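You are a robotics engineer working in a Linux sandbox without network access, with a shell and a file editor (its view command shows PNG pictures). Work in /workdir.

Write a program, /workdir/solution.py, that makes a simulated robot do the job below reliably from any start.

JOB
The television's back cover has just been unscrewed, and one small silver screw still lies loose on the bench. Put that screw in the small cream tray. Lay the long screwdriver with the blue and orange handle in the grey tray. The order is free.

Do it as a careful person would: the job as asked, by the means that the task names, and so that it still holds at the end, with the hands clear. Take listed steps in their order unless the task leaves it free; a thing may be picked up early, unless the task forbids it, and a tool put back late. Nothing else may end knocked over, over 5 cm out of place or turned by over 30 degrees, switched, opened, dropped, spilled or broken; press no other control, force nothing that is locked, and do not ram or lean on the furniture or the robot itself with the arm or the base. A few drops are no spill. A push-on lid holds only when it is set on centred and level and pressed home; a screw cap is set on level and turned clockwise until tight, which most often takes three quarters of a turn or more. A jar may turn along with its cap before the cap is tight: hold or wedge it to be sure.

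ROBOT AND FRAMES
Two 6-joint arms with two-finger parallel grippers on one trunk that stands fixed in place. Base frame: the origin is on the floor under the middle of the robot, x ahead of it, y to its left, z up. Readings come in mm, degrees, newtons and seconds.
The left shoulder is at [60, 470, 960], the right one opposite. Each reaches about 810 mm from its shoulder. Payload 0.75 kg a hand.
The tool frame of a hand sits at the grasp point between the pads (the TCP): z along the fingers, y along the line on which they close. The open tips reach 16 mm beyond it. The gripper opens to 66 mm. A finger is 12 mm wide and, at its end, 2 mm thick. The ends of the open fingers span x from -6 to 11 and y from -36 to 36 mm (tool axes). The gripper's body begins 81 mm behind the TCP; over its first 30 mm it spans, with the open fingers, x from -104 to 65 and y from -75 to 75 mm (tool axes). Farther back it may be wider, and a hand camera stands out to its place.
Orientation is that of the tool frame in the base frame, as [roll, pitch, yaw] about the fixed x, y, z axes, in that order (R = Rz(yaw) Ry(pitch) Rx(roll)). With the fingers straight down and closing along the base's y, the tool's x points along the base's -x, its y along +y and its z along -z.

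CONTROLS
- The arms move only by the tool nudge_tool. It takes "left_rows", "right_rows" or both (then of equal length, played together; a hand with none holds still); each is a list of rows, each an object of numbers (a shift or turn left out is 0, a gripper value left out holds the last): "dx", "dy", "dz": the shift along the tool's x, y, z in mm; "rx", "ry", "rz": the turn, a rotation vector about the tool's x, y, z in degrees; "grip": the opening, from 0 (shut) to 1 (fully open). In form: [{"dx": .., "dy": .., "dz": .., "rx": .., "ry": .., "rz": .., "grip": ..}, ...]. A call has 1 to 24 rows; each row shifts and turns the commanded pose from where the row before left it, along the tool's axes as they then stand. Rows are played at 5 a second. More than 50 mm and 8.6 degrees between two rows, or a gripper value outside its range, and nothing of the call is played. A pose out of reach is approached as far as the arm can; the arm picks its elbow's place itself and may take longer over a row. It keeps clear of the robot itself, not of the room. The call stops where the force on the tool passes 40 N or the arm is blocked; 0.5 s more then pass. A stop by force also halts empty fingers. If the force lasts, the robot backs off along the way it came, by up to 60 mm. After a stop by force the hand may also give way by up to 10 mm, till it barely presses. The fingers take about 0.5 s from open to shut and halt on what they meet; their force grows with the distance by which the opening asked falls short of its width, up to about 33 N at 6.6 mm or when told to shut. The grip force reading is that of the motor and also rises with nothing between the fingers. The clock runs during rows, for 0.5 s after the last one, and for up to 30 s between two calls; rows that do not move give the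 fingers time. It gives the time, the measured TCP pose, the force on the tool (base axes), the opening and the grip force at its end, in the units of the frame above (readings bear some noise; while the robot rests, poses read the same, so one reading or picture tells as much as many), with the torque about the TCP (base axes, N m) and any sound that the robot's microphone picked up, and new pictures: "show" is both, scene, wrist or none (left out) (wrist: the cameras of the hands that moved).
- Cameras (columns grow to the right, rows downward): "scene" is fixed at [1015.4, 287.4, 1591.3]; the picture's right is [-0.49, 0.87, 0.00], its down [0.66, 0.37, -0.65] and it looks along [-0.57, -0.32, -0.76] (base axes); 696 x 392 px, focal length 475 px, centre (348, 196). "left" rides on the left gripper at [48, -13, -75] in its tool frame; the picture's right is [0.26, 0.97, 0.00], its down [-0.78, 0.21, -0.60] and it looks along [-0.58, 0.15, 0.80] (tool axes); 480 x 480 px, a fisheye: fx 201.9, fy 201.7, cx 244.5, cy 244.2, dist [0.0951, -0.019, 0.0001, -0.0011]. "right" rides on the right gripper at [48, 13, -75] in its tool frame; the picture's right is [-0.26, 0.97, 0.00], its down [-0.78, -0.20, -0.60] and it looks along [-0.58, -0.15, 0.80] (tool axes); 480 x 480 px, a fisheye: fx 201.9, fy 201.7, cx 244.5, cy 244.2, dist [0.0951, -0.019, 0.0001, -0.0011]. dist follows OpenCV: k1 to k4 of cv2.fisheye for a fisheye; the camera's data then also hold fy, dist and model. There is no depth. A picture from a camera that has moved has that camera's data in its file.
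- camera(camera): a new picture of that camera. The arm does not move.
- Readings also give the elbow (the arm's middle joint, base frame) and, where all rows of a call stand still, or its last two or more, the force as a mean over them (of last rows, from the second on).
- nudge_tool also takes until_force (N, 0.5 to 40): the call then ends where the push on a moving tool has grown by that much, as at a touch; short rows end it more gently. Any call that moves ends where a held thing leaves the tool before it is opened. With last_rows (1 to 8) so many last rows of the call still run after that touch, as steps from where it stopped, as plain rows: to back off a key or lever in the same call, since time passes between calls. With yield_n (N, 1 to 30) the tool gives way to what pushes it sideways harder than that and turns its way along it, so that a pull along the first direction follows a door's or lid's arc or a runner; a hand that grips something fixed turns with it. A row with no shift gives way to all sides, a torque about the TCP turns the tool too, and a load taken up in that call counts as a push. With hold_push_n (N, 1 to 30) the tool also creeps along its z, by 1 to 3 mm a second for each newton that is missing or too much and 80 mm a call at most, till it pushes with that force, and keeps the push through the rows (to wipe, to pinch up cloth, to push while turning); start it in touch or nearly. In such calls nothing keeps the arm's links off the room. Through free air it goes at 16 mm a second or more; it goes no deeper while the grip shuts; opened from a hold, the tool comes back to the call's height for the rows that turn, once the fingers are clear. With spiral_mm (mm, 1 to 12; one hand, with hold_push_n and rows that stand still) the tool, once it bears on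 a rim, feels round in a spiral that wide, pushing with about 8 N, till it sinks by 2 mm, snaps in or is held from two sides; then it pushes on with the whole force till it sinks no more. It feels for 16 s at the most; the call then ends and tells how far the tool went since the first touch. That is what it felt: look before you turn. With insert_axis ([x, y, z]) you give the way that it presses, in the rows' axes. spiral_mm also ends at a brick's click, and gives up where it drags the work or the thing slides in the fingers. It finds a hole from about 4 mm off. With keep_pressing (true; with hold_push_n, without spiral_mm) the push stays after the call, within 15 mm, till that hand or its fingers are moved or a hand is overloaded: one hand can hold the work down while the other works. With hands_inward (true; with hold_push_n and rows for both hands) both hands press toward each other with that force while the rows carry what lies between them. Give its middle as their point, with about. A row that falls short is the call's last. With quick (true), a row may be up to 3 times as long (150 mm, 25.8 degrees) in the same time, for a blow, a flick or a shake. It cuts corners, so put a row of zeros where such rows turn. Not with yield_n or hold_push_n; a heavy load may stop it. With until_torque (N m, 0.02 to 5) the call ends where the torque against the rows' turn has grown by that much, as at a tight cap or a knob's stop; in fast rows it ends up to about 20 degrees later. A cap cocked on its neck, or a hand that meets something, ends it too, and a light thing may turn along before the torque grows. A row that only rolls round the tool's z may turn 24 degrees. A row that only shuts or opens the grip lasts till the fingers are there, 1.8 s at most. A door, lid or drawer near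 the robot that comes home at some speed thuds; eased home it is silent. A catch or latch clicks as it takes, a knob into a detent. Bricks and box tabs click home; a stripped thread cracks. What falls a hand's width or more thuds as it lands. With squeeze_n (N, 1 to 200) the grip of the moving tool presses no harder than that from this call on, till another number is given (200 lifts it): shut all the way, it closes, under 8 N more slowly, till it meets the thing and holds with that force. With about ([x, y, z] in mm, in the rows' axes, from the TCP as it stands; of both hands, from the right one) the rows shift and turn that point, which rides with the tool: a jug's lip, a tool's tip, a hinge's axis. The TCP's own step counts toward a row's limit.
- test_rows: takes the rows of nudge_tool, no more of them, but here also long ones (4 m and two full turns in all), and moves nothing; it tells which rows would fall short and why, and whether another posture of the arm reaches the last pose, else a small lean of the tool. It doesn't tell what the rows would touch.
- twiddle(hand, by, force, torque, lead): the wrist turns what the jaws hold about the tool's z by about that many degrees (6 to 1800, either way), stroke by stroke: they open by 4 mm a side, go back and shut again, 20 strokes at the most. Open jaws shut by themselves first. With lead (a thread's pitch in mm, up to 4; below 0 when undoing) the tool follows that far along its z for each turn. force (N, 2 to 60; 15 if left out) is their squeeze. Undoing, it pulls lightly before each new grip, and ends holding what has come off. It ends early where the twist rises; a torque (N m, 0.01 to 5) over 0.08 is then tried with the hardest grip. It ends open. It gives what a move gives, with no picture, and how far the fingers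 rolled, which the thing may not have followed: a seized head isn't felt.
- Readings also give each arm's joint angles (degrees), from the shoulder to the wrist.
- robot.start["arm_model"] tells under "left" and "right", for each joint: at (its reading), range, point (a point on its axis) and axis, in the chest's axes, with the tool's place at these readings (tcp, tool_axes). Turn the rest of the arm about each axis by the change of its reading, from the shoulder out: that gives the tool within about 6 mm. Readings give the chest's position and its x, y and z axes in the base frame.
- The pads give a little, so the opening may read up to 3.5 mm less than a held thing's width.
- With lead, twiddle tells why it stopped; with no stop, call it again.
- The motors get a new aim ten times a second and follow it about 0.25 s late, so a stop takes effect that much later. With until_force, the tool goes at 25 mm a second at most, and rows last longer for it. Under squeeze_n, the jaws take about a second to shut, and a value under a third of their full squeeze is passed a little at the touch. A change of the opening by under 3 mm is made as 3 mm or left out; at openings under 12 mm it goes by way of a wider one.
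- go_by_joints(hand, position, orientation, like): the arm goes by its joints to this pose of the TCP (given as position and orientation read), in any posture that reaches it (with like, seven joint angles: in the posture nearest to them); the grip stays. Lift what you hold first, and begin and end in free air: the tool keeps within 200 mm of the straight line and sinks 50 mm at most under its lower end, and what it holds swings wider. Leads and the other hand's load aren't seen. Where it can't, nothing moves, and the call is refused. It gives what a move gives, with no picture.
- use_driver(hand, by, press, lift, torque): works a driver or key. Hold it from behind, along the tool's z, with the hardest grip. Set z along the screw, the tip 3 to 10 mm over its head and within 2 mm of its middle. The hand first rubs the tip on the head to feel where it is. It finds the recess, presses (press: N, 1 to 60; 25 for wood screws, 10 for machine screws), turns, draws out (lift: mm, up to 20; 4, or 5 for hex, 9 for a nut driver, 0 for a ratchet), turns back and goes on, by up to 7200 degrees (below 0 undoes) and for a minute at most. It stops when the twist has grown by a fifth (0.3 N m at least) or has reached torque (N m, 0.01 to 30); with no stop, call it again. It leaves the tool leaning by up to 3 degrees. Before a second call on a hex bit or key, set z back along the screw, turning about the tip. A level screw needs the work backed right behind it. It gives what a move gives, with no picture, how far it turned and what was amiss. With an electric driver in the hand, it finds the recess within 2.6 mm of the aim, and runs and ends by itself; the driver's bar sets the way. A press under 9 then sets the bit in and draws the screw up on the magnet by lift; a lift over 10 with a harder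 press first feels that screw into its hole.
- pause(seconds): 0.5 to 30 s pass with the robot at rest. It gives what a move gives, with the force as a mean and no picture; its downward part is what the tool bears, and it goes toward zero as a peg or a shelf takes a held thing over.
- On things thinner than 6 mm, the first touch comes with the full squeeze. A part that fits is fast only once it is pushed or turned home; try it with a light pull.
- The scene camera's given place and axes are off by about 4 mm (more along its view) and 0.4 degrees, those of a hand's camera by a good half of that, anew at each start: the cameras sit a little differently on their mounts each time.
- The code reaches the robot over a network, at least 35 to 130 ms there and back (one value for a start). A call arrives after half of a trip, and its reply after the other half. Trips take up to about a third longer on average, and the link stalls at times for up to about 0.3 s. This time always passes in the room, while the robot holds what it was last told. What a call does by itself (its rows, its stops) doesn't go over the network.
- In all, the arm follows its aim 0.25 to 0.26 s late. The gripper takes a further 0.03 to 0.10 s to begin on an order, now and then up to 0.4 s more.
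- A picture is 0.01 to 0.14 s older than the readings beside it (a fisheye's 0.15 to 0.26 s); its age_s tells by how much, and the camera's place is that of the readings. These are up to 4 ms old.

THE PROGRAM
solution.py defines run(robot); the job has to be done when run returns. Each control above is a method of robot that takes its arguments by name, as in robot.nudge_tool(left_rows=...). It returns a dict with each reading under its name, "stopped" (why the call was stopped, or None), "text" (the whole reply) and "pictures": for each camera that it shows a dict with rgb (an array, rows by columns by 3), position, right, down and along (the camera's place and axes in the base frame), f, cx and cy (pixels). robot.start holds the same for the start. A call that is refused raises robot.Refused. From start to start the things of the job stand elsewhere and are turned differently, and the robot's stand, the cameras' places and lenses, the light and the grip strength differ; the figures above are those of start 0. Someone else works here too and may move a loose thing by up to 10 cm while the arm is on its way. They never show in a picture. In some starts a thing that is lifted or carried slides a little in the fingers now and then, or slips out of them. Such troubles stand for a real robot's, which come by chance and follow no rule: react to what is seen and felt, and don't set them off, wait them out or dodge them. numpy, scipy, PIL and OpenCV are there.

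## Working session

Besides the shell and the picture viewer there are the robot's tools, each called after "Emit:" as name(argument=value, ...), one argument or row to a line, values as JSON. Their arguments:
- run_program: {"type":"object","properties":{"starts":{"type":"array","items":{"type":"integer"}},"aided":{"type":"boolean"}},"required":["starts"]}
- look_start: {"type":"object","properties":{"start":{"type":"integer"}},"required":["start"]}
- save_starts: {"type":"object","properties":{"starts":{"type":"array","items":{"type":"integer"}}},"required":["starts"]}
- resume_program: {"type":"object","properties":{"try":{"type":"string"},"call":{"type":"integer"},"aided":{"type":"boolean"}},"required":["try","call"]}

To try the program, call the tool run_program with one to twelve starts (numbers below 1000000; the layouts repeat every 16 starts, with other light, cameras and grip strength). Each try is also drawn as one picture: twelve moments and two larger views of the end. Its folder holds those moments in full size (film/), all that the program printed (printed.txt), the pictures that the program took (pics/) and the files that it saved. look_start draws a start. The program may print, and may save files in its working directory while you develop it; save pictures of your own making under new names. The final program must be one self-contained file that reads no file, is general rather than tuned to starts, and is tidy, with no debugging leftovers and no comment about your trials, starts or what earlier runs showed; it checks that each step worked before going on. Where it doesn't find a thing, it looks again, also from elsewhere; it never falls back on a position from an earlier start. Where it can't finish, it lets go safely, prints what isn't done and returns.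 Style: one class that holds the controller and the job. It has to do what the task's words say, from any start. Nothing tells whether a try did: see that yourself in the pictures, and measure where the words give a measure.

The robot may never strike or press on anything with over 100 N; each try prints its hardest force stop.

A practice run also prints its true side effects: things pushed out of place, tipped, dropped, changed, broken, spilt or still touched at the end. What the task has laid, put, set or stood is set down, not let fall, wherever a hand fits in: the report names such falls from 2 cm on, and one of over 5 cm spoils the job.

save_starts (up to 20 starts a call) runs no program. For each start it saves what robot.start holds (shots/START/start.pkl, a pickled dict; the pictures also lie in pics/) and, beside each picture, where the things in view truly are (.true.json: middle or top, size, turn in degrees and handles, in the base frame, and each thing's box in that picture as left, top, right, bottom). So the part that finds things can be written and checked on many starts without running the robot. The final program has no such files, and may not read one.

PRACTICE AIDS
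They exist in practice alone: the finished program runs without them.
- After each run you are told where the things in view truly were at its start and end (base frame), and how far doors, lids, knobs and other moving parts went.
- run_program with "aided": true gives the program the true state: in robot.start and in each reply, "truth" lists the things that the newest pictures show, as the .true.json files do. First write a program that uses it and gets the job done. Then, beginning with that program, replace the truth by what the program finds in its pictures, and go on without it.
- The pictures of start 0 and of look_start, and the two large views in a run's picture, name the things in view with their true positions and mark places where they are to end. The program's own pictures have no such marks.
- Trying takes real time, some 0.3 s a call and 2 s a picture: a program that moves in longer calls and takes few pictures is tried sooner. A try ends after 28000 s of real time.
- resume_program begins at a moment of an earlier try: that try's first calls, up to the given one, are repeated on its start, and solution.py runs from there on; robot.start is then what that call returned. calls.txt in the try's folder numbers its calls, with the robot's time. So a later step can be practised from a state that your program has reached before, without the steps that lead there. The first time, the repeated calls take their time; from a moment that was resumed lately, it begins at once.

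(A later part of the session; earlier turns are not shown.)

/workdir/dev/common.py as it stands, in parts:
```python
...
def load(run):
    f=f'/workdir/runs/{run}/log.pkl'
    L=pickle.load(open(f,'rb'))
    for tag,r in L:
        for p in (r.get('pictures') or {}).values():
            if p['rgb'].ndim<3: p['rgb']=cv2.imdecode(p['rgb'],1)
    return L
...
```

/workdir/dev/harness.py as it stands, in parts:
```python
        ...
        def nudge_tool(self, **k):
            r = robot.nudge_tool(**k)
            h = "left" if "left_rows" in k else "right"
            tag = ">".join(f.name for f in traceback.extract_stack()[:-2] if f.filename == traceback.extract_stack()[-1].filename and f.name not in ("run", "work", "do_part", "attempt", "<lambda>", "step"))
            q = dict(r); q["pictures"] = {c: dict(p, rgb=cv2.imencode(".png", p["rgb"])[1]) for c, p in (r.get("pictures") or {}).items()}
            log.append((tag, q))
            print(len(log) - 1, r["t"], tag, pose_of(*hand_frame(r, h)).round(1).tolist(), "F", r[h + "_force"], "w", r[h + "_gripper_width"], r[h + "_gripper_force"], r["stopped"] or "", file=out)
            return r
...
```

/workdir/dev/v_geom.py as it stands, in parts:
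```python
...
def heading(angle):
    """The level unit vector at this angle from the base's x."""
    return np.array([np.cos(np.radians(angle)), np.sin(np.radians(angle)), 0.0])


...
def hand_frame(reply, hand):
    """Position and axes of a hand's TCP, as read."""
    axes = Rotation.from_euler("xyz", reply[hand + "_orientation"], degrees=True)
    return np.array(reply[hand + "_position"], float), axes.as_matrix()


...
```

```bash
cd /workdir/dev && cat v_tray.py && cat v_driver.py && cat harness.py common.py tr.sh faults_body.py faults_keys.py t14.py t15.py
```

```text
from v_geom import *
#CUT


# ------------------------------------------------------------------- trays

def edge_field(image, clear, sigma):
    """Edge strength from 0 to 1 as a vector at twice the angle of the edge's normal."""
    smooth = blur(image[..., :2] * np.float32([1.0, 1.5]), sigma)
    along_rows, along_columns = np.gradient(smooth, axis=(0, 1))
    field = np.dstack([(along_columns ** 2 - along_rows ** 2).sum(axis=2),
                       2 * (along_columns * along_rows).sum(axis=2)])
    size = np.linalg.norm(field, axis=2) + 1e-12
    slope = np.sqrt(size) * sigma
    inside = cv2.erode(clear, np.ones((3, 3), np.uint8), iterations=int(sigma + 1))
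    return field * (inside * slope / (slope + 0.04) / size)[..., None]


def outline(half, spacing):
    """Points round a rectangle, the directions of their sides, and the sides' numbers."""
    corners = np.array([[1, 1], [-1, 1], [-1, -1], [1, -1], [1, 1]]) * half
    parts = []
    for side, (start, end) in enumerate(zip(corners, corners[1:])):
        count = int(np.linalg.norm(end - start) / spacing)
        for share in (np.arange(count) + 0.5) / count:
            parts.append((start + share * (end - start), unit(end - start), side))
    return [np.array(column) for column in zip(*parts)]


def tray_candidates(view, tray, count=3):
    """The likeliest places (x, y, yaw) of a tray, from edges at its rim's height."""
    step = tray.half[0] / 45 + 1
    margin = np.linalg.norm(tray.half)
    grid = level_grid(view.tcp, 280 + margin, step, BENCH + tray.height)
    pixels = project(view, grid)
    field = blur(edge_field(sample(view.tones, pixels), sample(view.clear, pixels), 1.0), 1.5)
    points, directions, sides = outline(tray.half - WALL / 2, step)
    reach = int(margin / step) + 1
    best, best_yaw = np.zeros(grid.shape[:2]), np.zeros(grid.shape[:2])
    for yaw in range(0, 180, 4):
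        cells = np.rint(points @ turn(UP * yaw)[:2, :2].T / step).astype(int) + reach
        across = field @ np.float32(heading(2 * yaw)[:2])
        score = 1.0
        for side in range(4):
            kernel = np.zeros((2 * reach + 1,) * 2, np.float32)
            kernel[cells[sides == side, 1], cells[sides == side, 0]] = 1 if side % 2 else -1
            support = cv2.filter2D(across, -1, kernel / np.abs(kernel).sum(),
                                   borderType=cv2.BORDER_CONSTANT)
            score = score * (np.maximum(support, 0) + 0.05)
        best_yaw[score > best] = yaw
        best = np.maximum(best, score)
    found = []
    while len(found) < count and best.max() > 0:
        peak = np.unravel_index(best.argmax(), best.shape)
        found.append(np.array([*grid[peak][:2], best_yaw[peak]]))
        best[np.linalg.norm(grid - grid[peak], axis=2) < tray.half[1] / 2] = 0
    return found


def tray_edges(view, tray, place):
    """Points on the edges of a tray that the camera can see, in the tray's own axes.

    Gives the points, their edges' directions and the number of each one's side."""
    eye = (view.position - [place[0], place[1], BENCH]) @ turn(UP * place[2])
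    inner = tray.half - WALL
    edges = []
    for half, height in ((tray.half, tray.height), (inner, tray.height),
                         (inner, TRAY_FLOOR), (tray.half, 0.0)):
        points, directions, sides = outline(half, tray.half[0] / 7)
        at_rim = points + (eye[:2] - points) * (tray.height - height) / (eye[2] - height)
        seen = np.ones(len(points), bool)
        if height == TRAY_FLOOR:
            seen = np.all(np.abs(at_rim) < inner - 2, axis=1)
        elif height == 0:
            outward = directions[:, ::-1] * [1, -1]
            seen = ((at_rim - points) * outward).sum(axis=1) > 3
        edges.append(np.c_[points, np.full(len(points), height),
                           directions, np.zeros(len(points)), sides][seen])
    edges = np.vstack(edges)
    return edges[:, :3], edges[:, 3:6], edges[:, 6].astype(int)


def tray_pixels(view, guess, points):
    """Pixels of a tray's own points.

    A guess is the tray's x, y, yaw and rise over the bench, and the hand's tilt about x and y."""
    view = tilted(view, [*guess[4:], 0.0])
    return project(view, points @ turn(UP * guess[2]).T + [*guess[:2], BENCH + guess[3]])


def edge_profiles(view, starts, ends, offsets):
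    """Edge strength from 0 to 1 at offsets across short stretches, and where it is in view."""
    normals = unit(ends - starts)[:, ::-1] * [1, -1]
    pixels = np.linspace(starts, ends, 9)[:, :, None] + normals[:, None] * offsets[:, None]
    pixels = pixels.reshape(-1, len(offsets), 2)
    shape = (9, len(starts), len(offsets), -1)
    seen = sample(view.clear, pixels).reshape(shape).min(axis=(0, 3)) > 0
    profiles = sample(view.tones, pixels).reshape(shape).mean(axis=0) * [1.0, 1.5, 0.0]
    slope = np.linalg.norm(ndimage.gaussian_filter1d(profiles, 1.4, axis=1, order=1), axis=2)
    peak = ndimage.maximum_filter1d(slope, 9, axis=1) + 1e-9
    return np.where(seen, (slope / peak) ** 3 * peak / (peak + 0.015), 0.1), seen, normals


def fit_tray(view, tray, place, tilt=(0.0, 0.0)):
    """Fits a tray's edges to a view, and with them the true tilt of the hand that took it.

    The fit's sides tell how well each side of the tray shows, from 0 to 1, the worst first."""
    random = np.random.default_rng(0)
    expected = np.array([*place, 0.0, *tilt])
    doubt = np.array([25.0, 25.0, 8.0, 2.0, *[tray.half[0] / 45] * 2])
    offsets = np.arange(-40, 40.1, 0.5)
    guess = expected
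    for scales in ((9, 6, 4, 2.5, 1.5, 1), (4, 2.5, 1.5, 1, 0.6, 0.3)):
        points, directions, sides = tray_edges(view, tray, guess)
        starts, ends = (tray_pixels(view, guess, points + directions * tray.half[0] * share)
                        for share in (-0.06, 0.06))
        strength, seen, normals = edge_profiles(view, starts, ends, offsets)
        pixels = tray_pixels(view, guess, points)
        shifts = np.array([((tray_pixels(view, guess + step, points) - pixels) * normals).sum(1)
                           for step in np.eye(6) * 0.1]) / 0.1
        used = seen[:, len(offsets) // 2]
        stiffness = shifts[:, used] @ shifts[:, used].T / max(used.sum(), 1)
        elite = np.zeros((1, 6))
        for scale in scales:
            spread = np.linalg.inv(stiffness * (3 / scale ** 2) + np.diag(doubt ** -2))
            steps = random.multivariate_normal(np.zeros(6), spread, 6000)
            steps += elite[random.integers(len(elite), size=len(steps))]
            cells = np.rint((steps @ shifts - offsets[0]) * 2).astype(int).clip(0, len(offsets) - 1)
            support = ndimage.gaussian_filter1d(strength, scale / 2)[np.arange(len(points)), cells]
            cost = 0.006 * np.square((guess + steps - expected) / doubt).sum(1) - support.mean(1)
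            order = np.argsort(cost)[:int(10 + 20 * scale)]
            elite = steps[order]
        guess = guess + elite.mean(axis=0)
    support, seen = support[order[0]], seen[np.arange(len(points)), cells[order[0]]]
    by_side = [support[seen & (sides == side)].sum() / max((seen & (sides == side)).sum(), 4)
               for side in range(4)]
    return SimpleNamespace(place=guess[:3], tilt=guess[4:], sides=np.sort(by_side))


def has_colour(view, tray, fit):
    """Whether the floor in a fit looks like this tray's, against the bench round it."""
    floor = level_grid([0, 0], 0.6, 0.1, 0.5).reshape(-1, 3) * [*tray.half, tray.height]
    ring = outline(tray.half + 12 + tray.height / 2, 3.0)[0]
    colours = []
    for points in (floor, np.c_[ring, np.zeros(len(ring))]):
        pixels = tray_pixels(view, [*fit.place, 0.0, *fit.tilt], points)[None]
        colours.append(sample(view.tones, pixels)[sample(view.clear, pixels) > 0])
    inside, outside = colours
    if min(len(inside), len(outside)) < 12:
        return False
    outside = outside[outside[:, 0] >= np.median(outside[:, 0])]
    brightness, blueness, greenness = np.median(inside, axis=0) - np.median(outside, axis=0)
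    return (tray.brightness[0] < brightness < tray.brightness[1]
            and 0.0 < blueness < 0.3 and abs(greenness + 0.03) < 0.08)


def see_tray(view, tray, expected=None):
    """The fit of a tray in a view, or None.

    It takes three sides and the tray's colour, or all four sides where the tray was expected."""
    fits = [] if expected is None else [fit_tray(view, tray, expected)]
    if fits and fits[0].sides[0] > 0.5:
        return fits[0]
    fits += [fit_tray(view, tray, place) for place in tray_candidates(view, tray)]
    fits += [fit_tray(view, tray, fit.place, fit.tilt) for fit in fits]
    fits = [fit for fit in fits
            if fit.sides[1] > 0.42 and fit.sides.sum() > 1.8 and has_colour(view, tray, fit)]
    return max(fits, key=lambda fit: fit.sides.sum(), default=None)


def room_in(tray, place, points):
    """The least distance of points from a tray's inner walls; below zero outside them."""
    local = (np.asarray(points)[..., :2] - place[:2]) @ turn(UP * place[2])[:2, :2]
    return float((tray.half - WALL - np.abs(local)).min())
from v_tray import *
#CUT


# ------------------------------------------------------------- screwdriver

def handle_colours(view):
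    """Masks of the handle's blue and of its orange."""
    image = blur(view.rgb.astype(np.float32), 0.6)
    cast = np.median(image[view.clear > 0] / (image[view.clear > 0][:, 1:2] + 1), axis=0)
    red, green, blue = np.moveaxis(image / cast, 2, 0)
    limit = 14 + 0.04 * green + 12 * (view.clear == 0) * (red < 110)
    return (blue - np.maximum(green, red) > limit + 6), (red - green > limit) & (red > blue)


def handle_candidates(view, height):
    """Blue patches of the grip's size with orange at their ends.

    Gives for each the butt and yaw that it would have at this height, and the mask of the whole."""
    blue, orange = handle_colours(view)
    patches, count = ndimage.label(blue)
    ends, _ = ndimage.label(orange)
    found = []
    for label in np.flatnonzero(np.bincount(patches.ravel())[1:] >= 25) + 1:
        grip = patches == label
        near = np.unique(ends[cv2.dilate(grip.astype(np.uint8), np.ones((9, 9), np.uint8)) > 0])
        parts = [ends == end for end in near if end]
        if not parts:
            continue
        spots = [on_level(view, np.argwhere(part)[:, ::-1], height) for part in [grip] + parts]
        middle = spots[0].mean(axis=0)
        offsets = [part.mean(axis=0) - middle for part in spots[1:]]
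        lengths = [np.ptp(part @ unit(offset)) * (25 < np.linalg.norm(offset) < 90)
                   for part, offset in zip(spots[1:], offsets)]
        axis = unit(offsets[int(np.argmax(lengths))])
        if max(lengths) > 15 and 35 < np.ptp(spots[0] @ axis) < 130:
            whole = np.any([grip] + [part for part, offset in zip(parts, offsets)
                                     if abs(offset @ np.cross(UP, axis)) < 25], axis=0)
            found.append((middle - 44 * axis, angle_of(axis), whole))
    return found


def mask_handle(view, height):
    """Takes the screwdriver's handle out of a view's mask."""
    for _, _, mask in handle_candidates(view, height):
        view.clear[cv2.dilate(mask.astype(np.uint8), np.ones((9, 9), np.uint8)) > 0] = 0


def fit_driver(view, mask, butt, yaw, freedom):
    """Fits the handle's shape to the outline of a mask.

    The greater the freedom, the farther it may leave the given height and the level."""
    solid = cv2.morphologyEx(mask.astype(np.uint8), cv2.MORPH_CLOSE, np.ones((5, 5), np.uint8))
    contours, _ = cv2.findContours(solid, cv2.RETR_EXTERNAL, cv2.CHAIN_APPROX_NONE)
    pixels = np.vstack(contours)[:, 0]
    pixels = pixels[::1 + len(pixels) // 200]
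    seen = view.clear[pixels[:, 1], pixels[:, 0]] > 0
    directions = rays(view, pixels)

    def axis_of(guess):
        return heading(guess[3]) * np.cos(np.radians(guess[4])) + UP * np.sin(np.radians(guess[4]))

    def gaps(guess):
        balls = guess[:3] + HANDLE_STATIONS[:, None] * axis_of(guess) - view.position
        depth = directions @ balls.T
        gap = np.sqrt(np.maximum((balls ** 2).sum(axis=1) - depth ** 2, 1e-6)) - HANDLE_RADII
        gap = (gap * view.focal[0] / np.abs(depth)).min(axis=1) + 0.3
        return np.where(seen, gap, np.maximum(gap, 0))

    def misfit(guess):
        gap = gaps(guess)
        return np.r_[gap / (1 + gap ** 2) ** 0.25 * np.sqrt(20 / len(gap)),
                     (guess[2] - butt[2]) / freedom, guess[4] / freedom]

    guess = least_squares(misfit, [*butt, yaw, 0.0], diff_step=1e-5, x_scale=[1, 1, 1, 1, 2]).x
    axis = axis_of(guess)
    area = np.pi * HANDLE_RADIUS ** 2 * view.focal[0] ** 2 / np.square(
        guess[:3] + 55 * axis - view.position).sum()
    return SimpleNamespace(butt=guess[:3], axis=axis, pitch=guess[4],
                           misfit=float(np.abs(gaps(guess)).mean()), fill=solid.sum() / area)


def see_driver(view, height, freedom):
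    """The screwdriver in a view, with its handle at about this height, or None."""
    fits = [fit_driver(view, mask, butt, yaw, freedom)
            for butt, yaw, mask in handle_candidates(view, height)]
    fits = [fit for fit in fits if fit.misfit < 3.5 and 2.5 < fit.fill < 7.5]
    return min(fits, key=lambda fit: fit.misfit + abs(fit.fill - 5), default=None)


def laying_pose(place, butt, axis, yaw_now):
    """The hand's pose that lays the held screwdriver in the grey tray with the most room.

    The butt and the axis are given in tool axes. The screwdriver is longer than the tray, so it
    goes along a diagonal, and the fingers need room at the height of the rim."""
    level = FINGERS_DOWN @ turn(swing(axis, np.array([-1.0, 0.0, 0.0])))
    butt = level @ butt
    ends = [butt + [along, side * radius, 0.0] for side in (-1, 1)
            for along, radius in ((0, 11.0), (12, HANDLE_RADIUS), (DRIVER_LENGTH, 4.0))]
    knuckles = [level @ [x, y, -25.0] for x in (-22, 22) for y in (-40, 40)]
    options = []
    for yaw in yaw_now + np.arange(-90.0, 90.0):
        points = (np.array(ends + knuckles) @ turn(UP * (yaw - place[2])).T)[:, :2]
        room = (GREY_TRAY.half - WALL - np.ptp(points, axis=0) / 2).min()
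        options.append((room - 0.03 * abs(yaw - yaw_now), yaw, (points.min(0) + points.max(0)) / 2))
    _, yaw, middle = max(options, key=lambda option: option[0])
    spot = place[:2] - turn(UP * place[2])[:2, :2] @ middle
    return pose_of([*spot, BENCH + TRAY_FLOOR + HANDLE_RADIUS - butt[2]], turn(UP * yaw) @ level)


# ---- dev harness
import pickle, sys, traceback
_run = run
def run(robot):
    log = [("start", dict(robot.start, pictures={}))]
    out = open("trace.txt", "w")
    class Spy:
        start = robot.start
        Refused = robot.Refused
        def test_rows(self, **k):
            r = robot.test_rows(**k); print("    test_rows", r["text"][:90], file=out); return r
        def nudge_tool(self, **k):
            r = robot.nudge_tool(**k)
            h = "left" if "left_rows" in k else "right"
            tag = ">".join(f.name for f in traceback.extract_stack()[:-2] if f.filename == traceback.extract_stack()[-1].filename and f.name not in ("run", "work", "do_part", "attempt", "<lambda>", "step"))
            q = dict(r); q["pictures"] = {c: dict(p, rgb=cv2.imencode(".png", p["rgb"])[1]) for c, p in (r.get("pictures") or {}).items()}
            log.append((tag, q))
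            print(len(log) - 1, r["t"], tag, pose_of(*hand_frame(r, h)).round(1).tolist(), "F", r[h + "_force"], "w", r[h + "_gripper_width"], r[h + "_gripper_force"], r["stopped"] or "", file=out)
            return r
    def spy(name, show):
        f = globals()[name]
        def g(*a, **k):
            v = f(*a, **k); print("   ", name, show(v), file=out); return v
        globals()[name] = g
    R = lambda x, n=1: np.round(x, n).tolist()
    spy("see_tray", lambda f: f and (R(f.place), R(f.tilt), R(f.sides, 2)))
    spy("see_driver", lambda d: d and (R(d.butt + 130.5 * d.axis), R([angle_of(d.axis), d.pitch, d.misfit, d.fill])))
    spy("see_screws", lambda ms: [(R(m.position[:2]), R([m.yaw, m.doubt]), m.in_tray) for m in ms[:2]])
    spy("laying_pose", R)
    try: _run(Spy())
    finally:
        pickle.dump(log, open("log.pkl", "wb")); out.close()
import numpy as np, cv2, json, pickle
from scipy.spatial.transform import Rotation as Rot
def camR(p): return np.array([p['right'],p['down'],p['along']],float).T
def project(p,X):
    X=np.atleast_2d(np.asarray(X,float)); q=(X-np.asarray(p['position']))@camR(p)
    if p.get('model')=='fisheye':
        r=np.hypot(q[:,0],q[:,1]); th=np.arctan2(r,q[:,2]); k=p['dist']
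        td=th*(1+k[0]*th**2+k[1]*th**4+k[2]*th**6+k[3]*th**8)
        return np.c_[p['cx']+p['f']*td*q[:,0]/np.maximum(r,1e-9),p['cy']+p['fy']*td*q[:,1]/np.maximum(r,1e-9)]
    return np.c_[p['cx']+p['f']*q[:,0]/q[:,2],p['cy']+p['f']*q[:,1]/q[:,2]]
def rect(c,size,yaw,z,n=10):
    a=np.radians(yaw); u=np.array([np.cos(a),np.sin(a)]); v=np.array([-u[1],u[0]])
    C=[np.array(c[:2])+sx*size[0]/2*u+sy*size[1]/2*v for sx,sy in [(1,1),(-1,1),(-1,-1),(1,-1),(1,1)]]
    P=np.vstack([np.linspace(C[i],C[i+1],n) for i in range(4)])
    return np.c_[P,np.full(len(P),z)]
def truth(s):
    T={}
    for t in json.load(open(f'/workdir/shots/{s}/pics/000_scene.true.json'))['things']:
        T[t['name']+('_top' if 'top' in t else '')]=t
    return T
def start(s): return pickle.load(open(f'/workdir/shots/{s}/start.pkl','rb'))
def sheet(ims,cols,path):
    h=max(i.shape[0] for i in ims); w=max(i.shape[1] for i in ims)
    ims=[cv2.copyMakeBorder(i,0,h-i.shape[0],0,w-i.shape[1],cv2.BORDER_CONSTANT) for i in ims]
    while len(ims)%cols: ims.append(np.zeros_like(ims[0]))
    cv2.imwrite(path,np.vstack([np.hstack(ims[i:i+cols]) for i in range(0,len(ims),cols)]))
import glob
def load(run):
    f=f'/workdir/runs/{run}/log.pkl'
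    L=pickle.load(open(f,'rb'))
    for tag,r in L:
        for p in (r.get('pictures') or {}).values():
            if p['rgb'].ndim<3: p['rgb']=cv2.imdecode(p['rgb'],1)
    return L
def bgr(p,tag=None):
    im=np.ascontiguousarray(p['rgb'][:,:,::-1])
    if tag: cv2.putText(im,tag,(5,20),0,0.6,(0,255,255),2)
    return im
#!/bin/bash
# usage: tr.sh run from to
awk -v a=$2 -v b=$3 '/^[0-9]/{n=$1} n>=a&&n<=b' /workdir/runs/$1/trace.txt | sed 's/put_screw>//;s/lay_driver>//;s/>play//;s/>travel//;s/, /,/g' | cut -c1-${W:-150}
PLAN = {16: ("mid", "mid"), 17: ("wall", "over"), 18: ("rim", "tip"), 19: ("stale_tray", "butt"),
        20: ("stale", "stale_tray"), 21: ("wall_end", "stale"), 22: ("mid", "over"), 23: ("wall", "side"),
        24: ("rim", "mid"), 25: (None, "over"), 26: ("wall", "tip"), 27: ("mid", "butt"), 28: (None, "side"),
        29: ("rim", "over"), 30: ("wall", "mid"), 31: ("mid", "over"), 32: (None, "over"), 33: (None, "tip"), 34: (None, "butt"), 35: (None, "mid")}
_Worker = BenchWorker
class BenchWorker(_Worker):
    def __init__(self, robot):
        super().__init__(robot)
        st = robot.start
        key = sum(st['left_position']) + sum(st['right_position']) + st['left_force'][0]
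        self.sf, self.df = PLAN[KEYS[min(KEYS, key=lambda k: abs(k - key))]]
        print("FAULTS", self.sf, self.df)
    def drop(self, goal):
        self.travel(goal)
        self.robot.nudge_tool(**{self.hand + "_rows": [{"grip": 0.7}, {"dz": 0.0}]})
        self.play([{"grip": 0.0}, {"dz": 0.0}, {"dz": 0.0}])
    def pick_screw(self, mark):
        if self.sf == "stale":
            self.sf = None; mark.position = mark.position + [-60, 50, 0]
        super().pick_screw(mark)
    def place_screw(self):
        f, self.sf = self.sf, None
        if f: self.rise(782)
        if f == "mid": self.drop(above((self.pose()[:2] * 0.5 + self.place[:2] * 0.5), 782, -20))
        if f == "rim":
            side = heading(self.place[2] + 90); side *= np.sign(side[0])
            self.drop(above(self.place[:2] + 38 * side[:2], 782, 0))
        if f in ("wall", "wall_end"):
            side = heading(self.place[2] + 90); side *= np.sign(side[0])
            goal = above(self.place[:2] + 58 * side[:2], self.picked_at[2] + 1, wrap(self.place[2] + (90 if f == "wall_end" else 0), 180))
            self.travel(at_height(goal, 782)); self.move(at_height(goal, 766), 6.0, 4.0); self.lower(goal)
            self.open(9); self.rise(790); raise RuntimeError("laid by the wall")
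        if f == "stale_tray": self.place = self.place + [50, -60, 20]
        super().place_screw()
    def pick_driver(self, driver):
        if self.df == "stale":
            self.df = None; driver.butt = driver.butt + [-60, -50, 0]
        super().pick_driver(driver)
    def place_driver(self):
        f, self.df = self.df, None
        if f in ("mid", "over", "tip", "butt", "side"):
            self.rise(840); goal = self.plan_laying(False)
            if f == "mid": self.drop(at_height(self.pose() * 0.8 + goal * 0.2, 840))
            if f == "over": self.drop(at_height(goal + [8, 5, 0, 3, 0, 0], 840))
            if f == "side": goal[3] -= 25
            else: goal[:3] += heading(goal[3]) * (30 if f == "tip" else -30)
            self.travel(at_height(goal, 840)); self.move(at_height(goal, 800), 6.0, 4.0); self.lower(goal)
            self.open(42); return
        if f == "stale_tray": self.place = self.place + [50, -70, 10]
        super().place_driver()

KEYS = {2786.7: 16, 3029.5: 17, 2960.5: 18, 3142.7: 19, 3143.9: 20, 2937.8: 21, 3033.2: 22, 2898.8: 23, 2699.3: 24, 2746.5: 25, 3163.8: 26, 3005.7: 27, 2907.6: 28, 3055.7: 29, 3023.8: 30, 3090.4: 31, 2794.9: 32, 3014.8: 33, 3095.4: 34, 2921.3: 35}
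import sys,glob,pickle,re,ast; sys.path.insert(0,'/workdir/dev')
from common import load, bgr, sheet
from v_screw import *
ims=[]; ims2=[]
for f in sorted(sum([glob.glob(f'/workdir/runs/{a}/log.pkl') for a in sys.argv[1:]],[])):
    run=f.split('/')[-2]; L=load(run); got=set()
    for tag,r in L:
        if 'left' not in (r.get('pictures') or {}): continue
        if 'pick_screw>look' in tag and 1 not in got:
            got.add(1); v=make_view(r,'left'); m=see_screws(v,v.tcp,25,np.array([0,0,0.]))[0]
            g=level_grid([0,0],16,0.2,0)@turn(UP*wrap(m.yaw+52,180)).T@turn(UP*-52).T+m.position
            im=cv2.resize(sample(v.rgb,project(v,g))[:,:,::-1],(160,160)); cv2.putText(im,run[9:],(2,12),0,0.45,(0,255,255)); cv2.circle(im,(80,80),1,(0,0,255),-1); ims.append(im)
        if 'place_screw>look' in tag and 2 not in got:
            got.add(2); v=make_view(r,'left')
            g=level_grid([0,0],16,0.2,0)*[-1,1,1]@v.tool.T+v.tcp+13*v.tool[:,2]
            im=cv2.resize(sample(v.rgb,project(v,g))[:,:,::-1],(160,160)); im=cv2.convertScaleAbs(im,alpha=1.5);cv2.putText(im,run[9:]+' %.1f'%r['left_gripper_width'],(2,12),0,0.45,(0,255,255)); cv2.circle(im,(80,80),1,(0,0,255),-1); ims2.append(im)
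sheet(ims+ims2,11,'/tmp/a.png')
import sys,glob,pickle,re,ast; sys.path.insert(0,'/workdir/dev')
from common import load, bgr, sheet
from v_screw import *
ims=[]
for f in sorted(sum([glob.glob(f'/workdir/runs/{a}/log.pkl') for a in sys.argv[1:]],[])):
    run=f.split('/')[-2]; L=load(run)
    for n,(tag,r) in enumerate(L):
        if 'left' not in (r.get('pictures') or {}) or r['left_position'][2]>742: continue
        v=make_view(r,'left')
        g=level_grid([0,0],24,0.2,0)*[-1,1,1]@v.tool.T+v.tcp+13*v.tool[:,2]
        im=sample(v.rgb,project(v,g))[:,:,::-1]; im=cv2.convertScaleAbs(im,alpha=1.3)
        cv2.putText(im,run[9:]+' %d w=%.1f'%(n,L[n+1][1]['left_gripper_width']),(2,12),0,0.5,(0,255,255))
        for x in (-11,0,6): cv2.line(im,(120+5*x,110),(120+5*x,130),(0,0,255))
        ims.append(im)
sheet(ims,8,'/tmp/b.png')
```

```bash
cd /workdir && ls runs | tr '\n' ' '; ls runs/013_start16 runs/013_start16/pics; cat /tmp/exp.py
```

```text
002_start1 003_start0 003_start1 003_start14 003_start7 004_start4 005_start1 005_start10 005_start11 005_start12 005_start2 005_start3 005_start4 005_start5 005_start6 005_start7 005_start8 005_start9 007_start100 007_start101 008_start102 008_start103 008_start104 008_start105 008_start106 008_start107 008_start108 008_start109 008_start110 008_start111 008_start112 008_start113 009_start106 010_start102 010_start106 010_start109 010_start113 011_start106 012_start16 012_start17 012_start18 012_start19 013_start16 013_start18 runs/013_start16:
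calls.txt
film
film.png
log.pkl
pics
printed.txt
solution.py
trace.txt

runs/013_start16/pics:
000_left.json
000_left.png
000_right.json
000_right.png
000_scene.json
000_scene.png
003_left.json
003_left.png
007_left.json
007_left.png
011_left.json
011_left.png
013_left.json
013_left.png
032_left.json
032_left.png
035_left.json
035_left.png
057_left.json
057_left.png
059_left.json
059_left.png
078_left.json
078_left.png
083_left.json
083_left.png
101_left.json
101_left.png
104_left.json
104_left.png
123_left.json
123_left.png
132_left.json
132_left.png
136_left.json
136_left.png
139_left.json
139_left.png
143_left.json
143_left.png
147_left.json
147_left.png
164_left.json
164_left.png
168_left.json
168_left.png
188_left.json
188_left.png
191_left.json
191_left.png
206_left.json
206_left.png
210_left.json
210_left.png
227_left.json
227_left.png
229_left.json
229_left.png
247_left.json
247_left.png
252_left.json
252_left.png
268_left.json
268_left.png
270_left.json
270_left.png
289_left.json
289_left.png
296_left.json
296_left.png
300_left.json
300_left.png
303_left.json
303_left.png
306_left.json
306_left.png
308_left.json
308_left.png
323_left.json
323_left.png


def _run(robot):
    w = BenchWorker(robot); w.hands = ["left"]; w.hand = "left"; w.tray = CREAM_TRAY
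    w.place = np.array([0., 0., 0.])
    mark = w.find_screw([])
    head = -52.0
    for off in (3, 6, 9, 12, 4.5, 7.5, 0, -3):
        w.open(30.0)
        for _ in range(2):
            yaw = head + wrap(mark.yaw - head, 180)
            w.move(above(mark.position, ON_BENCH + 36, yaw), pace=12.0, within=5.0)
            marks = see_screws(w.look(), mark.position, 45, w.place)
            if not marks or marks[0].doubt > 5.5:
                mark = w.find_screw([]); continue
            mark = marks[0]
        yaw = head = head + wrap(mark.yaw - head, 180)
        goal = above(mark.position, ON_BENCH, yaw, off)
        w.move(raised(goal, 24), pace=6.0, within=4.0)
        w.lower(goal, deeper=6.0)
        w.look()
        d = w.pose()[:3] - mark.position
        line = f"off {off} yaw {yaw:.0f} along {d @ heading(yaw):.1f} across {d @ heading(yaw + 90):.1f} z {w.pose()[2]:.1f}"
        try:
            w.grasp(0.8, 20); line += f" width {w.width()}"
            w.rise(775); w.look(); line += f" lifted {w.width()}"
            goal = above(mark.position, w.picked_at[2] + 1, -52)
            w.move(raised(goal, 24), pace=10.0, within=4.0); w.lower(goal); w.open(20); head = -52
        except RuntimeError as e: line += " FAIL " + str(e)
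        w.rise(775)
        print(line)
```

```bash
cd /workdir/dev && cat ../runs/013_start16/printed.txt ../runs/013_start18/printed.txt; python t15.py '013_*' && python t14.py '00[5789]_*' '01[02]_*'
```

```text
off 3 yaw -52 along 2.0 across -2.3 z 736.7 width 2.4 lifted 2.4
off 6 yaw -58 along 4.9 across -0.5 z 736.5 width 2.4 lifted 2.4
off 9 yaw -55 along 7.0 across -3.1 z 736.6 FAIL the fingers shut to 0.0 mm
off 12 yaw -83 along 10.8 across -4.4 z 736.7 width 6.6 lifted 6.6
off 4.5 yaw -57 along 2.9 across -2.9 z 736.4 width 6.3 lifted 6.3
off 7.5 yaw -27 along 5.0 across -1.6 z 736.6 width 6.6 lifted 6.6
off 0 yaw -105 along -0.7 across -1.3 z 736.5 FAIL the fingers shut to 0.0 mm
off -3 yaw -67 along -5.6 across -1.0 z 736.3 FAIL the fingers shut to 0.0 mm
off 3 yaw -50 along 3.8 across -0.1 z 736.6 width 6.6 lifted 6.6
off 6 yaw -50 along 5.1 across -2.1 z 737.0 width 6.8 lifted 6.8
off 9 yaw -56 along 9.3 across -0.2 z 737.1 width 6.5 lifted 6.5
off 12 yaw -60 along 12.6 across -0.0 z 736.9 width 6.1 lifted 6.1
off 4.5 yaw -61 along 5.1 across 0.7 z 737.1 width 6.5 lifted 6.5
off 7.5 yaw -58 along 7.4 across -0.3 z 736.8 width 6.8 lifted 6.8
off 0 yaw -53 along 0.9 across 1.0 z 736.9 width 6.3 lifted 6.3
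off -3 yaw -50 along -5.6 across -2.2 z 736.9 width 2.2 lifted 2.2
```

View /tmp/b.png

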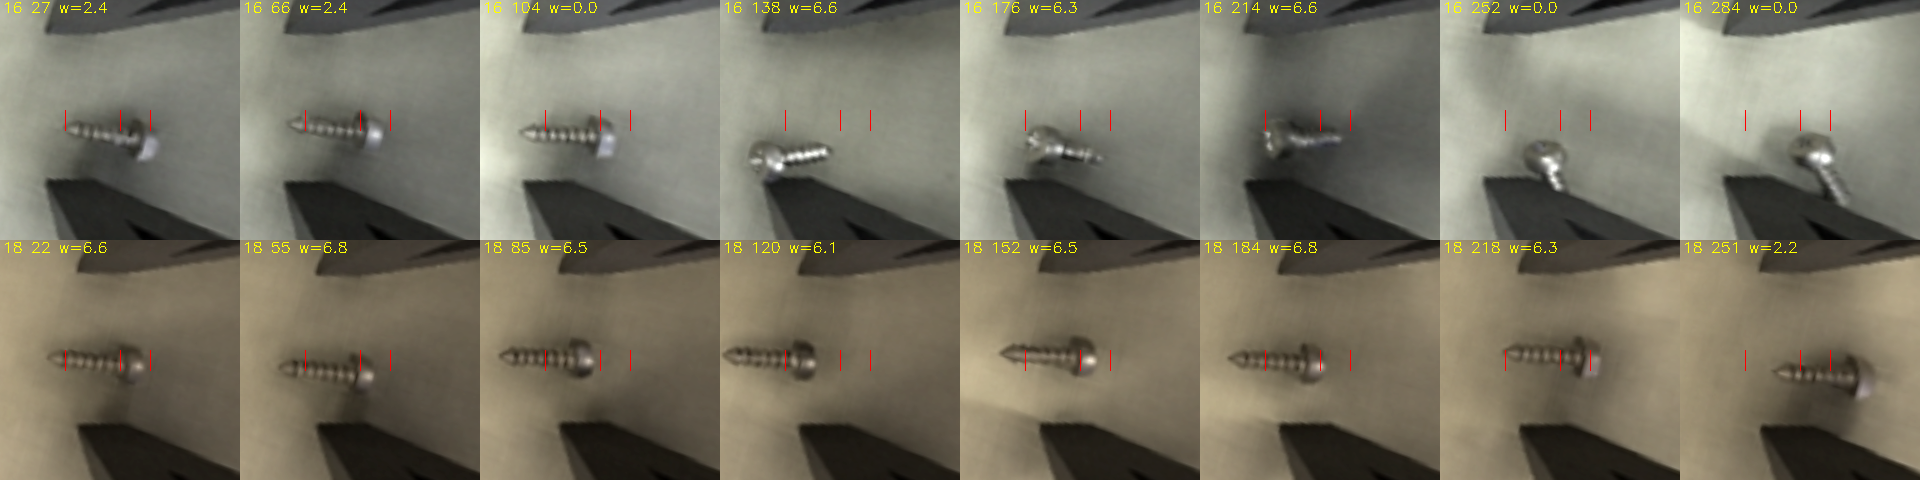

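View /tmp/a.png

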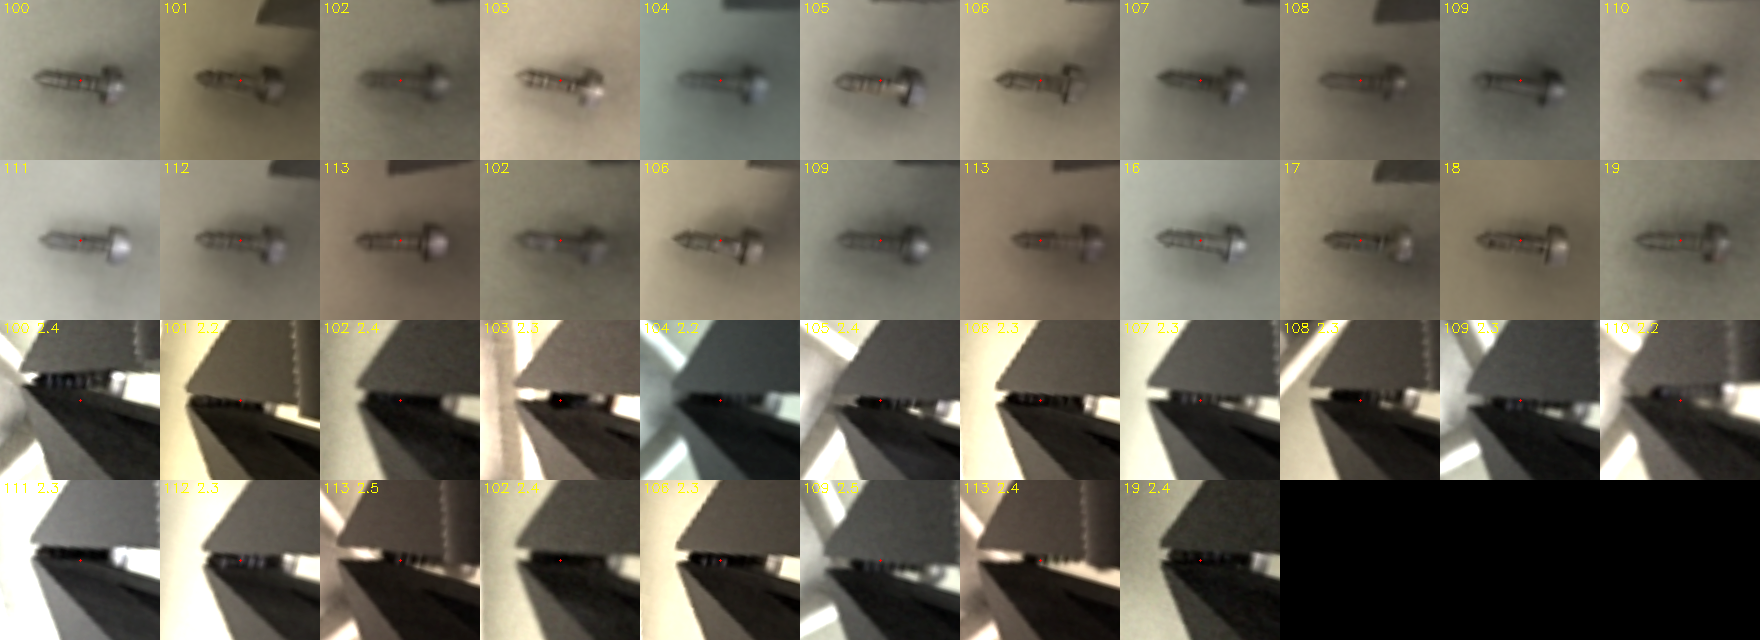

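```bash
cd /workdir/dev && for r in 012_start18 012_start16; do echo == $r; cat ../runs/$r/printed.txt | head -30; grep -n "grasp\|left the tool" ../runs/$r/trace.txt | grep driver | cut -c1-230 | sed 's/lay_driver>//;s/, /,/g'; done
```

```text
== 012_start18
FAULTS rim tip
Setback: the held thing slipped out
Setback: a pose is out of reach
Setback: a pose is out of reach
Setback: a pose is out of reach
Setback: a pose is out of reach
Setback: a pose is out of reach
Setback: stopped in row 2 (left hand): the force on the tool passed its limit at 40 N (the readings are from after the stop); the commanded pose is now the measured one
Setback: a pose is out of reach
Setback: a pose is out of reach
Not done: the screw is not seen in the cream tray.
Setback: the held thing slipped out
Setback: the held thing slipped out
Setback: the held thing slipped out
Setback: the held thing slipped out
Done: the screwdriver is in the grey tray.
129:110 150.1 pick_driver>pick_driver>grasp [446.8,-73.3,742.0,110.0,6.3,-8.0] F [-1.2,-2.0,5.2] w 29.8 33.0 
130:111 152.8 place_driver>rise>move [442.3,-79.6,802.9,110.0,4.4,-6.6] F [-3.0,-3.7,0.2] w 0.0 25.0 stopped in row 8 (right hand): the held thing left the tool; the commanded pose is now the measured one
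161:138 184.8 pick_driver>pick_driver>grasp [482.7,-61.9,741.1,110.7,7.1,-7.5] F [-3.4,-3.8,6.0] w 31.6 33.0 
162:139 187.7 place_driver>place_driver>rise>move [477.3,-68.2,813.5,110.5,5.3,-5.9] F [-4.7,-4.8,-1.0] w 0.0 25.6 stopped in row 10 (right hand): the held thing left the tool; the commanded pose is now the measu
191:164 218.2 pick_driver>pick_driver>grasp [481.4,-71.7,742.4,109.1,6.5,-7.3] F [-15.6,-15.0,5.3] w 31.9 32.7 
192:165 220.6 place_driver>place_driver>rise>move [476.0,-77.5,782.8,109.1,4.6,-5.6] F [1.0,-0.4,-1.0] w 0.0 25.5 stopped in row 7 (right hand): the held thing left the tool; the commanded pose is now the measure
221:190 251.6 pick_driver>pick_driver>grasp [488.9,-67.5,741.7,118.7,7.9,-6.6] F [-16.9,-16.9,6.3] w 29.5 33.5 
222:191 254.0 place_driver>place_driver>rise>move [483.9,-73.0,789.4,118.9,6.5,-5.1] F [-1.7,-2.4,0.0] w 0.0 24.7 stopped in row 7 (right hand): the held thing left the tool; the commanded pose is now the measure
251:216 285.0 pick_driver>pick_driver>grasp [487.1,-73.5,741.4,119.7,8.2,-7.1] F [2.8,1.9,4.5] w 29.8 33.1 
== 012_start16
FAULTS mid mid
Setback: the fingers shut to 0.0 mm
Setback: stopped in row 15 (left hand): the arm was blocked; the commanded pose is now the measured one
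Setback: stopped in row 3 (left hand): the force on the tool passed its limit at 51 N (the readings are from after the stop); the commanded pose is now the measured one
Setback: stopped in row 4 (left hand): the force on the tool passed its limit at 53 N (the readings are from after the stop); the commanded pose is now the measured one
Setback: stopped in row 16 (left hand): the arm was blocked (hand on something outside); the commanded pose is now the measured one
Setback: the screw is no longer in its place
Setback: stopped in row 3 (left hand): the force on the tool passed its limit at 43 N (the readings are from after the stop); the commanded pose is now the measured one
Setback: stopped in row 3 (left hand): the force on the tool passed its limit at 57 N (the readings are from after the stop); the commanded pose is now the measured one
Not done: the screw is not seen in the cream tray.
Setback: the held thing slipped out
Setback: the held thing slipped out
Setback: the held thing slipped out
Done: the screwdriver is in the grey tray.
246:200 294.6 pick_driver>pick_driver>grasp [543.5,-170.6,742.6,114.3,8.9,-9.4] F [-2.8,-2.3,5.5] w 30.3 32.7 
284:230 333.1 pick_driver>pick_driver>grasp [511.5,-253.1,743.2,109.2,5.5,-10.9] F [-6.1,-2.0,5.6] w 30.3 33.1 
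285:231 336.3 place_driver>place_driver>rise>move [505.6,-256.6,820.0,109.4,4.6,-8.8] F [8.3,3.3,1.8] w 0.0 26.0 stopped in row 10 (right hand): the held thing left the tool; the commanded pose is now the measure
317:259 370.5 pick_driver>pick_driver>grasp [587.9,-223.2,742.7,115.2,9.3,-9.8] F [-4.9,-2.2,6.7] w 30.0 32.8 
318:260 373.4 place_driver>place_driver>rise>move [581.7,-225.4,814.0,115.3,8.3,-7.4] F [-2.6,-1.0,0.6] w 0.0 24.7 stopped in row 10 (right hand): the held thing left the tool; the commanded pose is now the measu
349:287 406.3 pick_driver>pick_driver>grasp [561.1,-239.1,742.7,116.2,8.8,-8.9] F [-17.3,-6.7,3.1] w 30.0 32.9 
```

```bash
cd /workdir/dev && cat > t20.py <<'E'
import sys,glob; sys.path.insert(0,'/workdir/dev')
from common import load
from v_screw import *
for f in sorted(sum([glob.glob(f'/workdir/runs/{a}/log.pkl') for a in sys.argv[1:]],[])):
    run=f.split('/')[-2]; L=load(run); tr=None
    for n,(tag,r) in enumerate(L):
        for t in r.get('truth') or []:
            if 'screwdriver' in t['name'] and r.get('pictures'): tr=t
        if 'pick_driver>grasp' in tag and tr:
            p,A=hand_frame(r,'right')
            if run==sorted(glob.glob(f'/workdir/runs/{sys.argv[1]}'))[0].split('/')[-1] and n<120: print(tr)
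            c=np.array(tr['middle']); ax=heading(tr['turn'])
            if ax[1]<0: ax=-ax
            butt=c-130.5*ax
            d=(butt-p)@A; a=ax@A
            s=-d[0]/a[0]; q=d+s*a
            nx=L[n+1][1]
            print(run,n,'station %.0f y %.1f z %.1f'%(s,q[1],q[2]),'axis',a.round(2),'tcpz',p[2],'w',r['right_gripper_width'],r['right_gripper_force'],'F',r['right_force'],'->',nx['right_gripper_width'],nx['right_position'][2],'SLIP' if nx['stopped'] else '')
E
python t20.py '012_*' '010_*' '005_*'
```

```text
Traceback (most recent call last):
  File "/workdir/dev/t20.py", line 12, in <module>
    c=np.array(tr['middle']); ax=heading(tr['turn'])
               ~~^^^^^^^^^^
KeyError: 'middle'
```

```bash
cd /workdir/dev && python - <<'E'
import sys; sys.path.insert(0,'.')
from common import load
L=load('012_start18')
for n,(tag,r) in enumerate(L):
    if 100<n<112 and r.get('truth'): print(n,tag,[t for t in r['truth'] if 'driver' in t['name']])
E
```

```text
101 lay_driver>pick_driver>pick_driver>move [{'name': 'cross-head screwdriver', 'centre': [412.0, 11.0, 733.0], 'size': [261.0, 29.0, 29.0], 'yaw': 114.0, 'tilt': 1, 'foot_top_z': [715.0, 750.0]}]
102 lay_driver>pick_driver>pick_driver>lower [{'name': 'cross-head screwdriver', 'centre': [412.0, 11.0, 733.0], 'size': [261.0, 29.0, 29.0], 'yaw': 114.0, 'tilt': 1, 'foot_top_z': [715.0, 750.0]}]
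103 lay_driver>pick_driver>pick_driver>lower [{'name': 'cross-head screwdriver', 'centre': [412.0, 11.0, 733.0], 'size': [261.0, 29.0, 29.0], 'yaw': 114.0, 'tilt': 1, 'foot_top_z': [715.0, 750.0]}]
104 lay_driver>pick_driver>pick_driver>lower [{'name': 'cross-head screwdriver', 'centre': [412.0, 11.0, 733.0], 'size': [261.0, 29.0, 29.0], 'yaw': 114.0, 'tilt': 1, 'foot_top_z': [715.0, 750.0]}]
105 lay_driver>pick_driver>pick_driver>lower [{'name': 'cross-head screwdriver', 'centre': [412.0, 11.0, 733.0], 'size': [261.0, 29.0, 29.0], 'yaw': 114.0, 'tilt': 1, 'foot_top_z': [715.0, 750.0]}]
106 lay_driver>pick_driver>pick_driver>lower [{'name': 'cross-head screwdriver', 'centre': [412.0, 11.0, 733.0], 'size': [261.0, 29.0, 29.0], 'yaw': 114.0, 'tilt': 1, 'foot_top_z': [715.0, 750.0]}]
107 lay_driver>pick_driver>pick_driver>lower [{'name': 'cross-head screwdriver', 'centre': [412.0, 11.0, 733.0], 'size': [261.0, 29.0, 29.0], 'yaw': 114.0, 'tilt': 1, 'foot_top_z': [715.0, 750.0]}]
108 lay_driver>pick_driver>pick_driver>lower [{'name': 'cross-head screwdriver', 'centre': [412.0, 11.0, 733.0], 'size': [261.0, 29.0, 29.0], 'yaw': 114.0, 'tilt': 1, 'foot_top_z': [715.0, 750.0]}]
109 lay_driver>pick_driver>pick_driver>lower [{'name': 'cross-head screwdriver', 'centre': [412.0, 11.0, 733.0], 'size': [261.0, 29.0, 29.0], 'yaw': 114.0, 'tilt': 1, 'foot_top_z': [715.0, 750.0]}]
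110 lay_driver>pick_driver>pick_driver>grasp [{'name': 'cross-head screwdriver', 'centre': [411.0, 11.0, 733.0], 'size': [261.0, 29.0, 29.0], 'yaw': 115.0, 'tilt': 2, 'foot_top_z': [715.0, 751.0]}]
111 lay_driver>place_driver>rise>move [{'name': 'cross-head screwdriver', 'centre': [447.0, 21.0, 734.0], 'size': [261.0, 29.0, 29.0], 'yaw': 115.0, 'tilt': 135, 'foot_top_z': [710.0, 758.0]}]
```

```bash
cd /workdir && sed -n 108,114p runs/012_start18/calls.txt | cut -c1-260; cat > solution.py <<'E'
def run(robot):
    import numpy as np
    from scipy.spatial.transform import Rotation
    r = robot.start
    def show(r):
        t = [t for t in r["truth"] if "driver" in t["name"]]
        print(r["t"], r["right_position"], r["right_gripper_width"], r["right_gripper_force"], r["right_force"], r["stopped"], [(a["centre"], a["yaw"], a["tilt"], a["foot_top_z"]) for a in t], r.get("sound"))
    A = Rotation.from_euler("xyz", r["right_orientation"], degrees=True).as_matrix()
    d = np.array([0, 0, 10.0]) @ A
    show(r)
    for k in range(11):
        r = robot.nudge_tool(right_rows=[dict(dx=d[0], dy=d[1], dz=d[2])], show="both" if k in (1, 4) else "none")
        show(r)
E
```

```text
108 147.3 s nudge_tool
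109 148.0 s nudge_tool
110 148.8 s nudge_tool
111 150.1 s nudge_tool
112 152.8 s nudge_tool
113 153.9 s nudge_tool
114 155.1 s nudge_tool
```

Emit:
resume_program(
  try="012_start18",
  call=111,
  aided=true,
)

```text
start 18: the program ran to its end; ended at 159 s after 11 calls; force stops 1, the hardest at 40 N; side effects: none; picture: runs/014_start18/film.png
truly, at the start (base frame, mm): cover screw middle [457.0, 463.0, 723.0], turned -129.0 degrees; screw tray top [281.0, 382.0, 722.0], turned 30.0 degrees; cross-head screwdriver middle [412.0, 11.0, 733.0], turned 114.0 degrees; screw tray middle [281.0, 382.0, 729.0], turned 30.0 degrees; television back cover middle [691.0, 153.0, 933.0], turned -59.0 degrees; tube television middle [691.0, 153.0, 878.0], turned -59.0 degrees; blue mains tester middle [515.0, 574.0, 727.0], turned -87.0 degrees
truly, at the end (base frame, mm): screw tray top [281.0, 382.0, 722.0], turned 30.0 degrees; cross-head screwdriver middle [435.0, 15.0, 733.0], turned 114.0 degrees; yellow notebook cover middle [639.0, 618.0, 728.0], turned to -0.0 degrees (shut 0.0, open 180.0); yellow notebook middle [639.0, 617.0, 725.0], turned -80.0 degrees; blue mains tester middle [515.0, 574.0, 727.0], turned -87.0 degrees; scrap tray middle [470.0, -330.0, 745.0], turned -90.0 degrees; blue notebook middle [606.0, 735.0, 722.0], turned -72.0 degrees; blue notebook cover middle [606.0, 736.0, 725.0], turned to -0.0 degrees (shut 0.0, open 180.0); television back cover middle [693.0, 153.0, 933.0], turned -59.0 degrees; tube television middle [691.0, 153.0, 878.0], turned -59.0 degrees; heat-sink circuit board middle [958.0, 532.0, 727.0], turned -90.0 degrees; grey wire harness middle [957.0, 591.0, 735.0]; screw tray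 middle [281.0, 382.0, 729.0], turned 30.0 degrees; power supply board middle [642.0, -420.0, 727.0], turned -169.0 degrees; brown circuit board middle [948.0, 749.0, 731.0], turned -90.0 degrees
truly, parts that move: yellow notebook cover turns from 0 (shut) to 180 (open) degrees: -0 at the start, -0 to -0 on the way, -0 at the end; blue notebook cover turns from 0 (shut) to 180 (open) degrees: -0 at the start, -0 to -0 on the way, -0 at the end; multimeter dial turns from 0 (shut) to 340 (open) degrees: 0 at the start, 0 to 0 on the way, 0 at the end
150.1 [447.2, -72.9, 741.9] 29.8 33.1 [-1.6, -1.2, 7.0] None [([411.0, 11.0, 733.0], 115.0, 2, [715.0, 751.0])] None
151.1 [446.7, -73.4, 741.8] 29.7 33.1 [10.1, 9.8, -4.1] None [([411.0, 10.0, 733.0], 115.0, 2, [715.0, 751.0])] None
151.8 [443.9, -76.7, 741.9] 29.7 32.7 [12.3, 13.4, -9.2] None [([408.0, 7.0, 733.0], 115.0, 2, [715.0, 751.0])] None
152.6 [442.6, -77.8, 748.3] 29.7 33.0 [14.0, 15.3, -9.5] None [([407.0, 5.0, 739.0], 115.0, 2, [721.0, 757.0])] None
153.3 [442.3, -78.2, 758.3] 29.7 32.7 [14.4, 15.8, -9.9] None [([407.0, 5.0, 749.0], 115.0, 2, [730.0, 767.0])] None
154.1 [441.8, -78.7, 768.3] 30.4 0.0 [6.2, 5.9, -7.7] None [([423.0, 10.0, 734.0], 113.0, 37, [709.0, 759.0])] None
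155.2 [442.3, -79.4, 770.7] 0.0 25.3 [3.4, 2.3, -0.3] stopped in row 1 (right hand): the held thing left the tool; the commanded pose is now the measured one [([435.0, 15.0, 733.0], 114.0, 90, [715.0, 750.0])] None
156.1 [440.1, -81.7, 770.5] 0.0 25.2 [1.6, 0.7, -5.5] None [([435.0, 15.0, 733.0], 114.0, 90, [715.0, 750.0])] None
156.9 [437.4, -83.3, 772.6] 0.0 25.2 [-1.5, -1.7, -8.7] None [([435.0, 15.0, 733.0], 114.0, 90, [715.0, 750.0])] None
157.6 [437.8, -82.6, 783.3] 0.0 25.1 [-1.3, -0.1, -7.5] None [([435.0, 15.0, 733.0], 114.0, 90, [715.0, 750.0])] None
158.4 [438.3, -82.5, 793.4] 0.0 25.5 [-1.4, -0.9, -8.7] None [([435.0, 15.0, 733.0], 114.0, 90, [715.0, 750.0])] None
159.2 [439.2, -81.6, 802.7] 0.0 25.5 [-1.9, -0.8, -8.8] None [([435.0, 15.0, 733.0], 114.0, 90, [715.0, 750.0])] None
```

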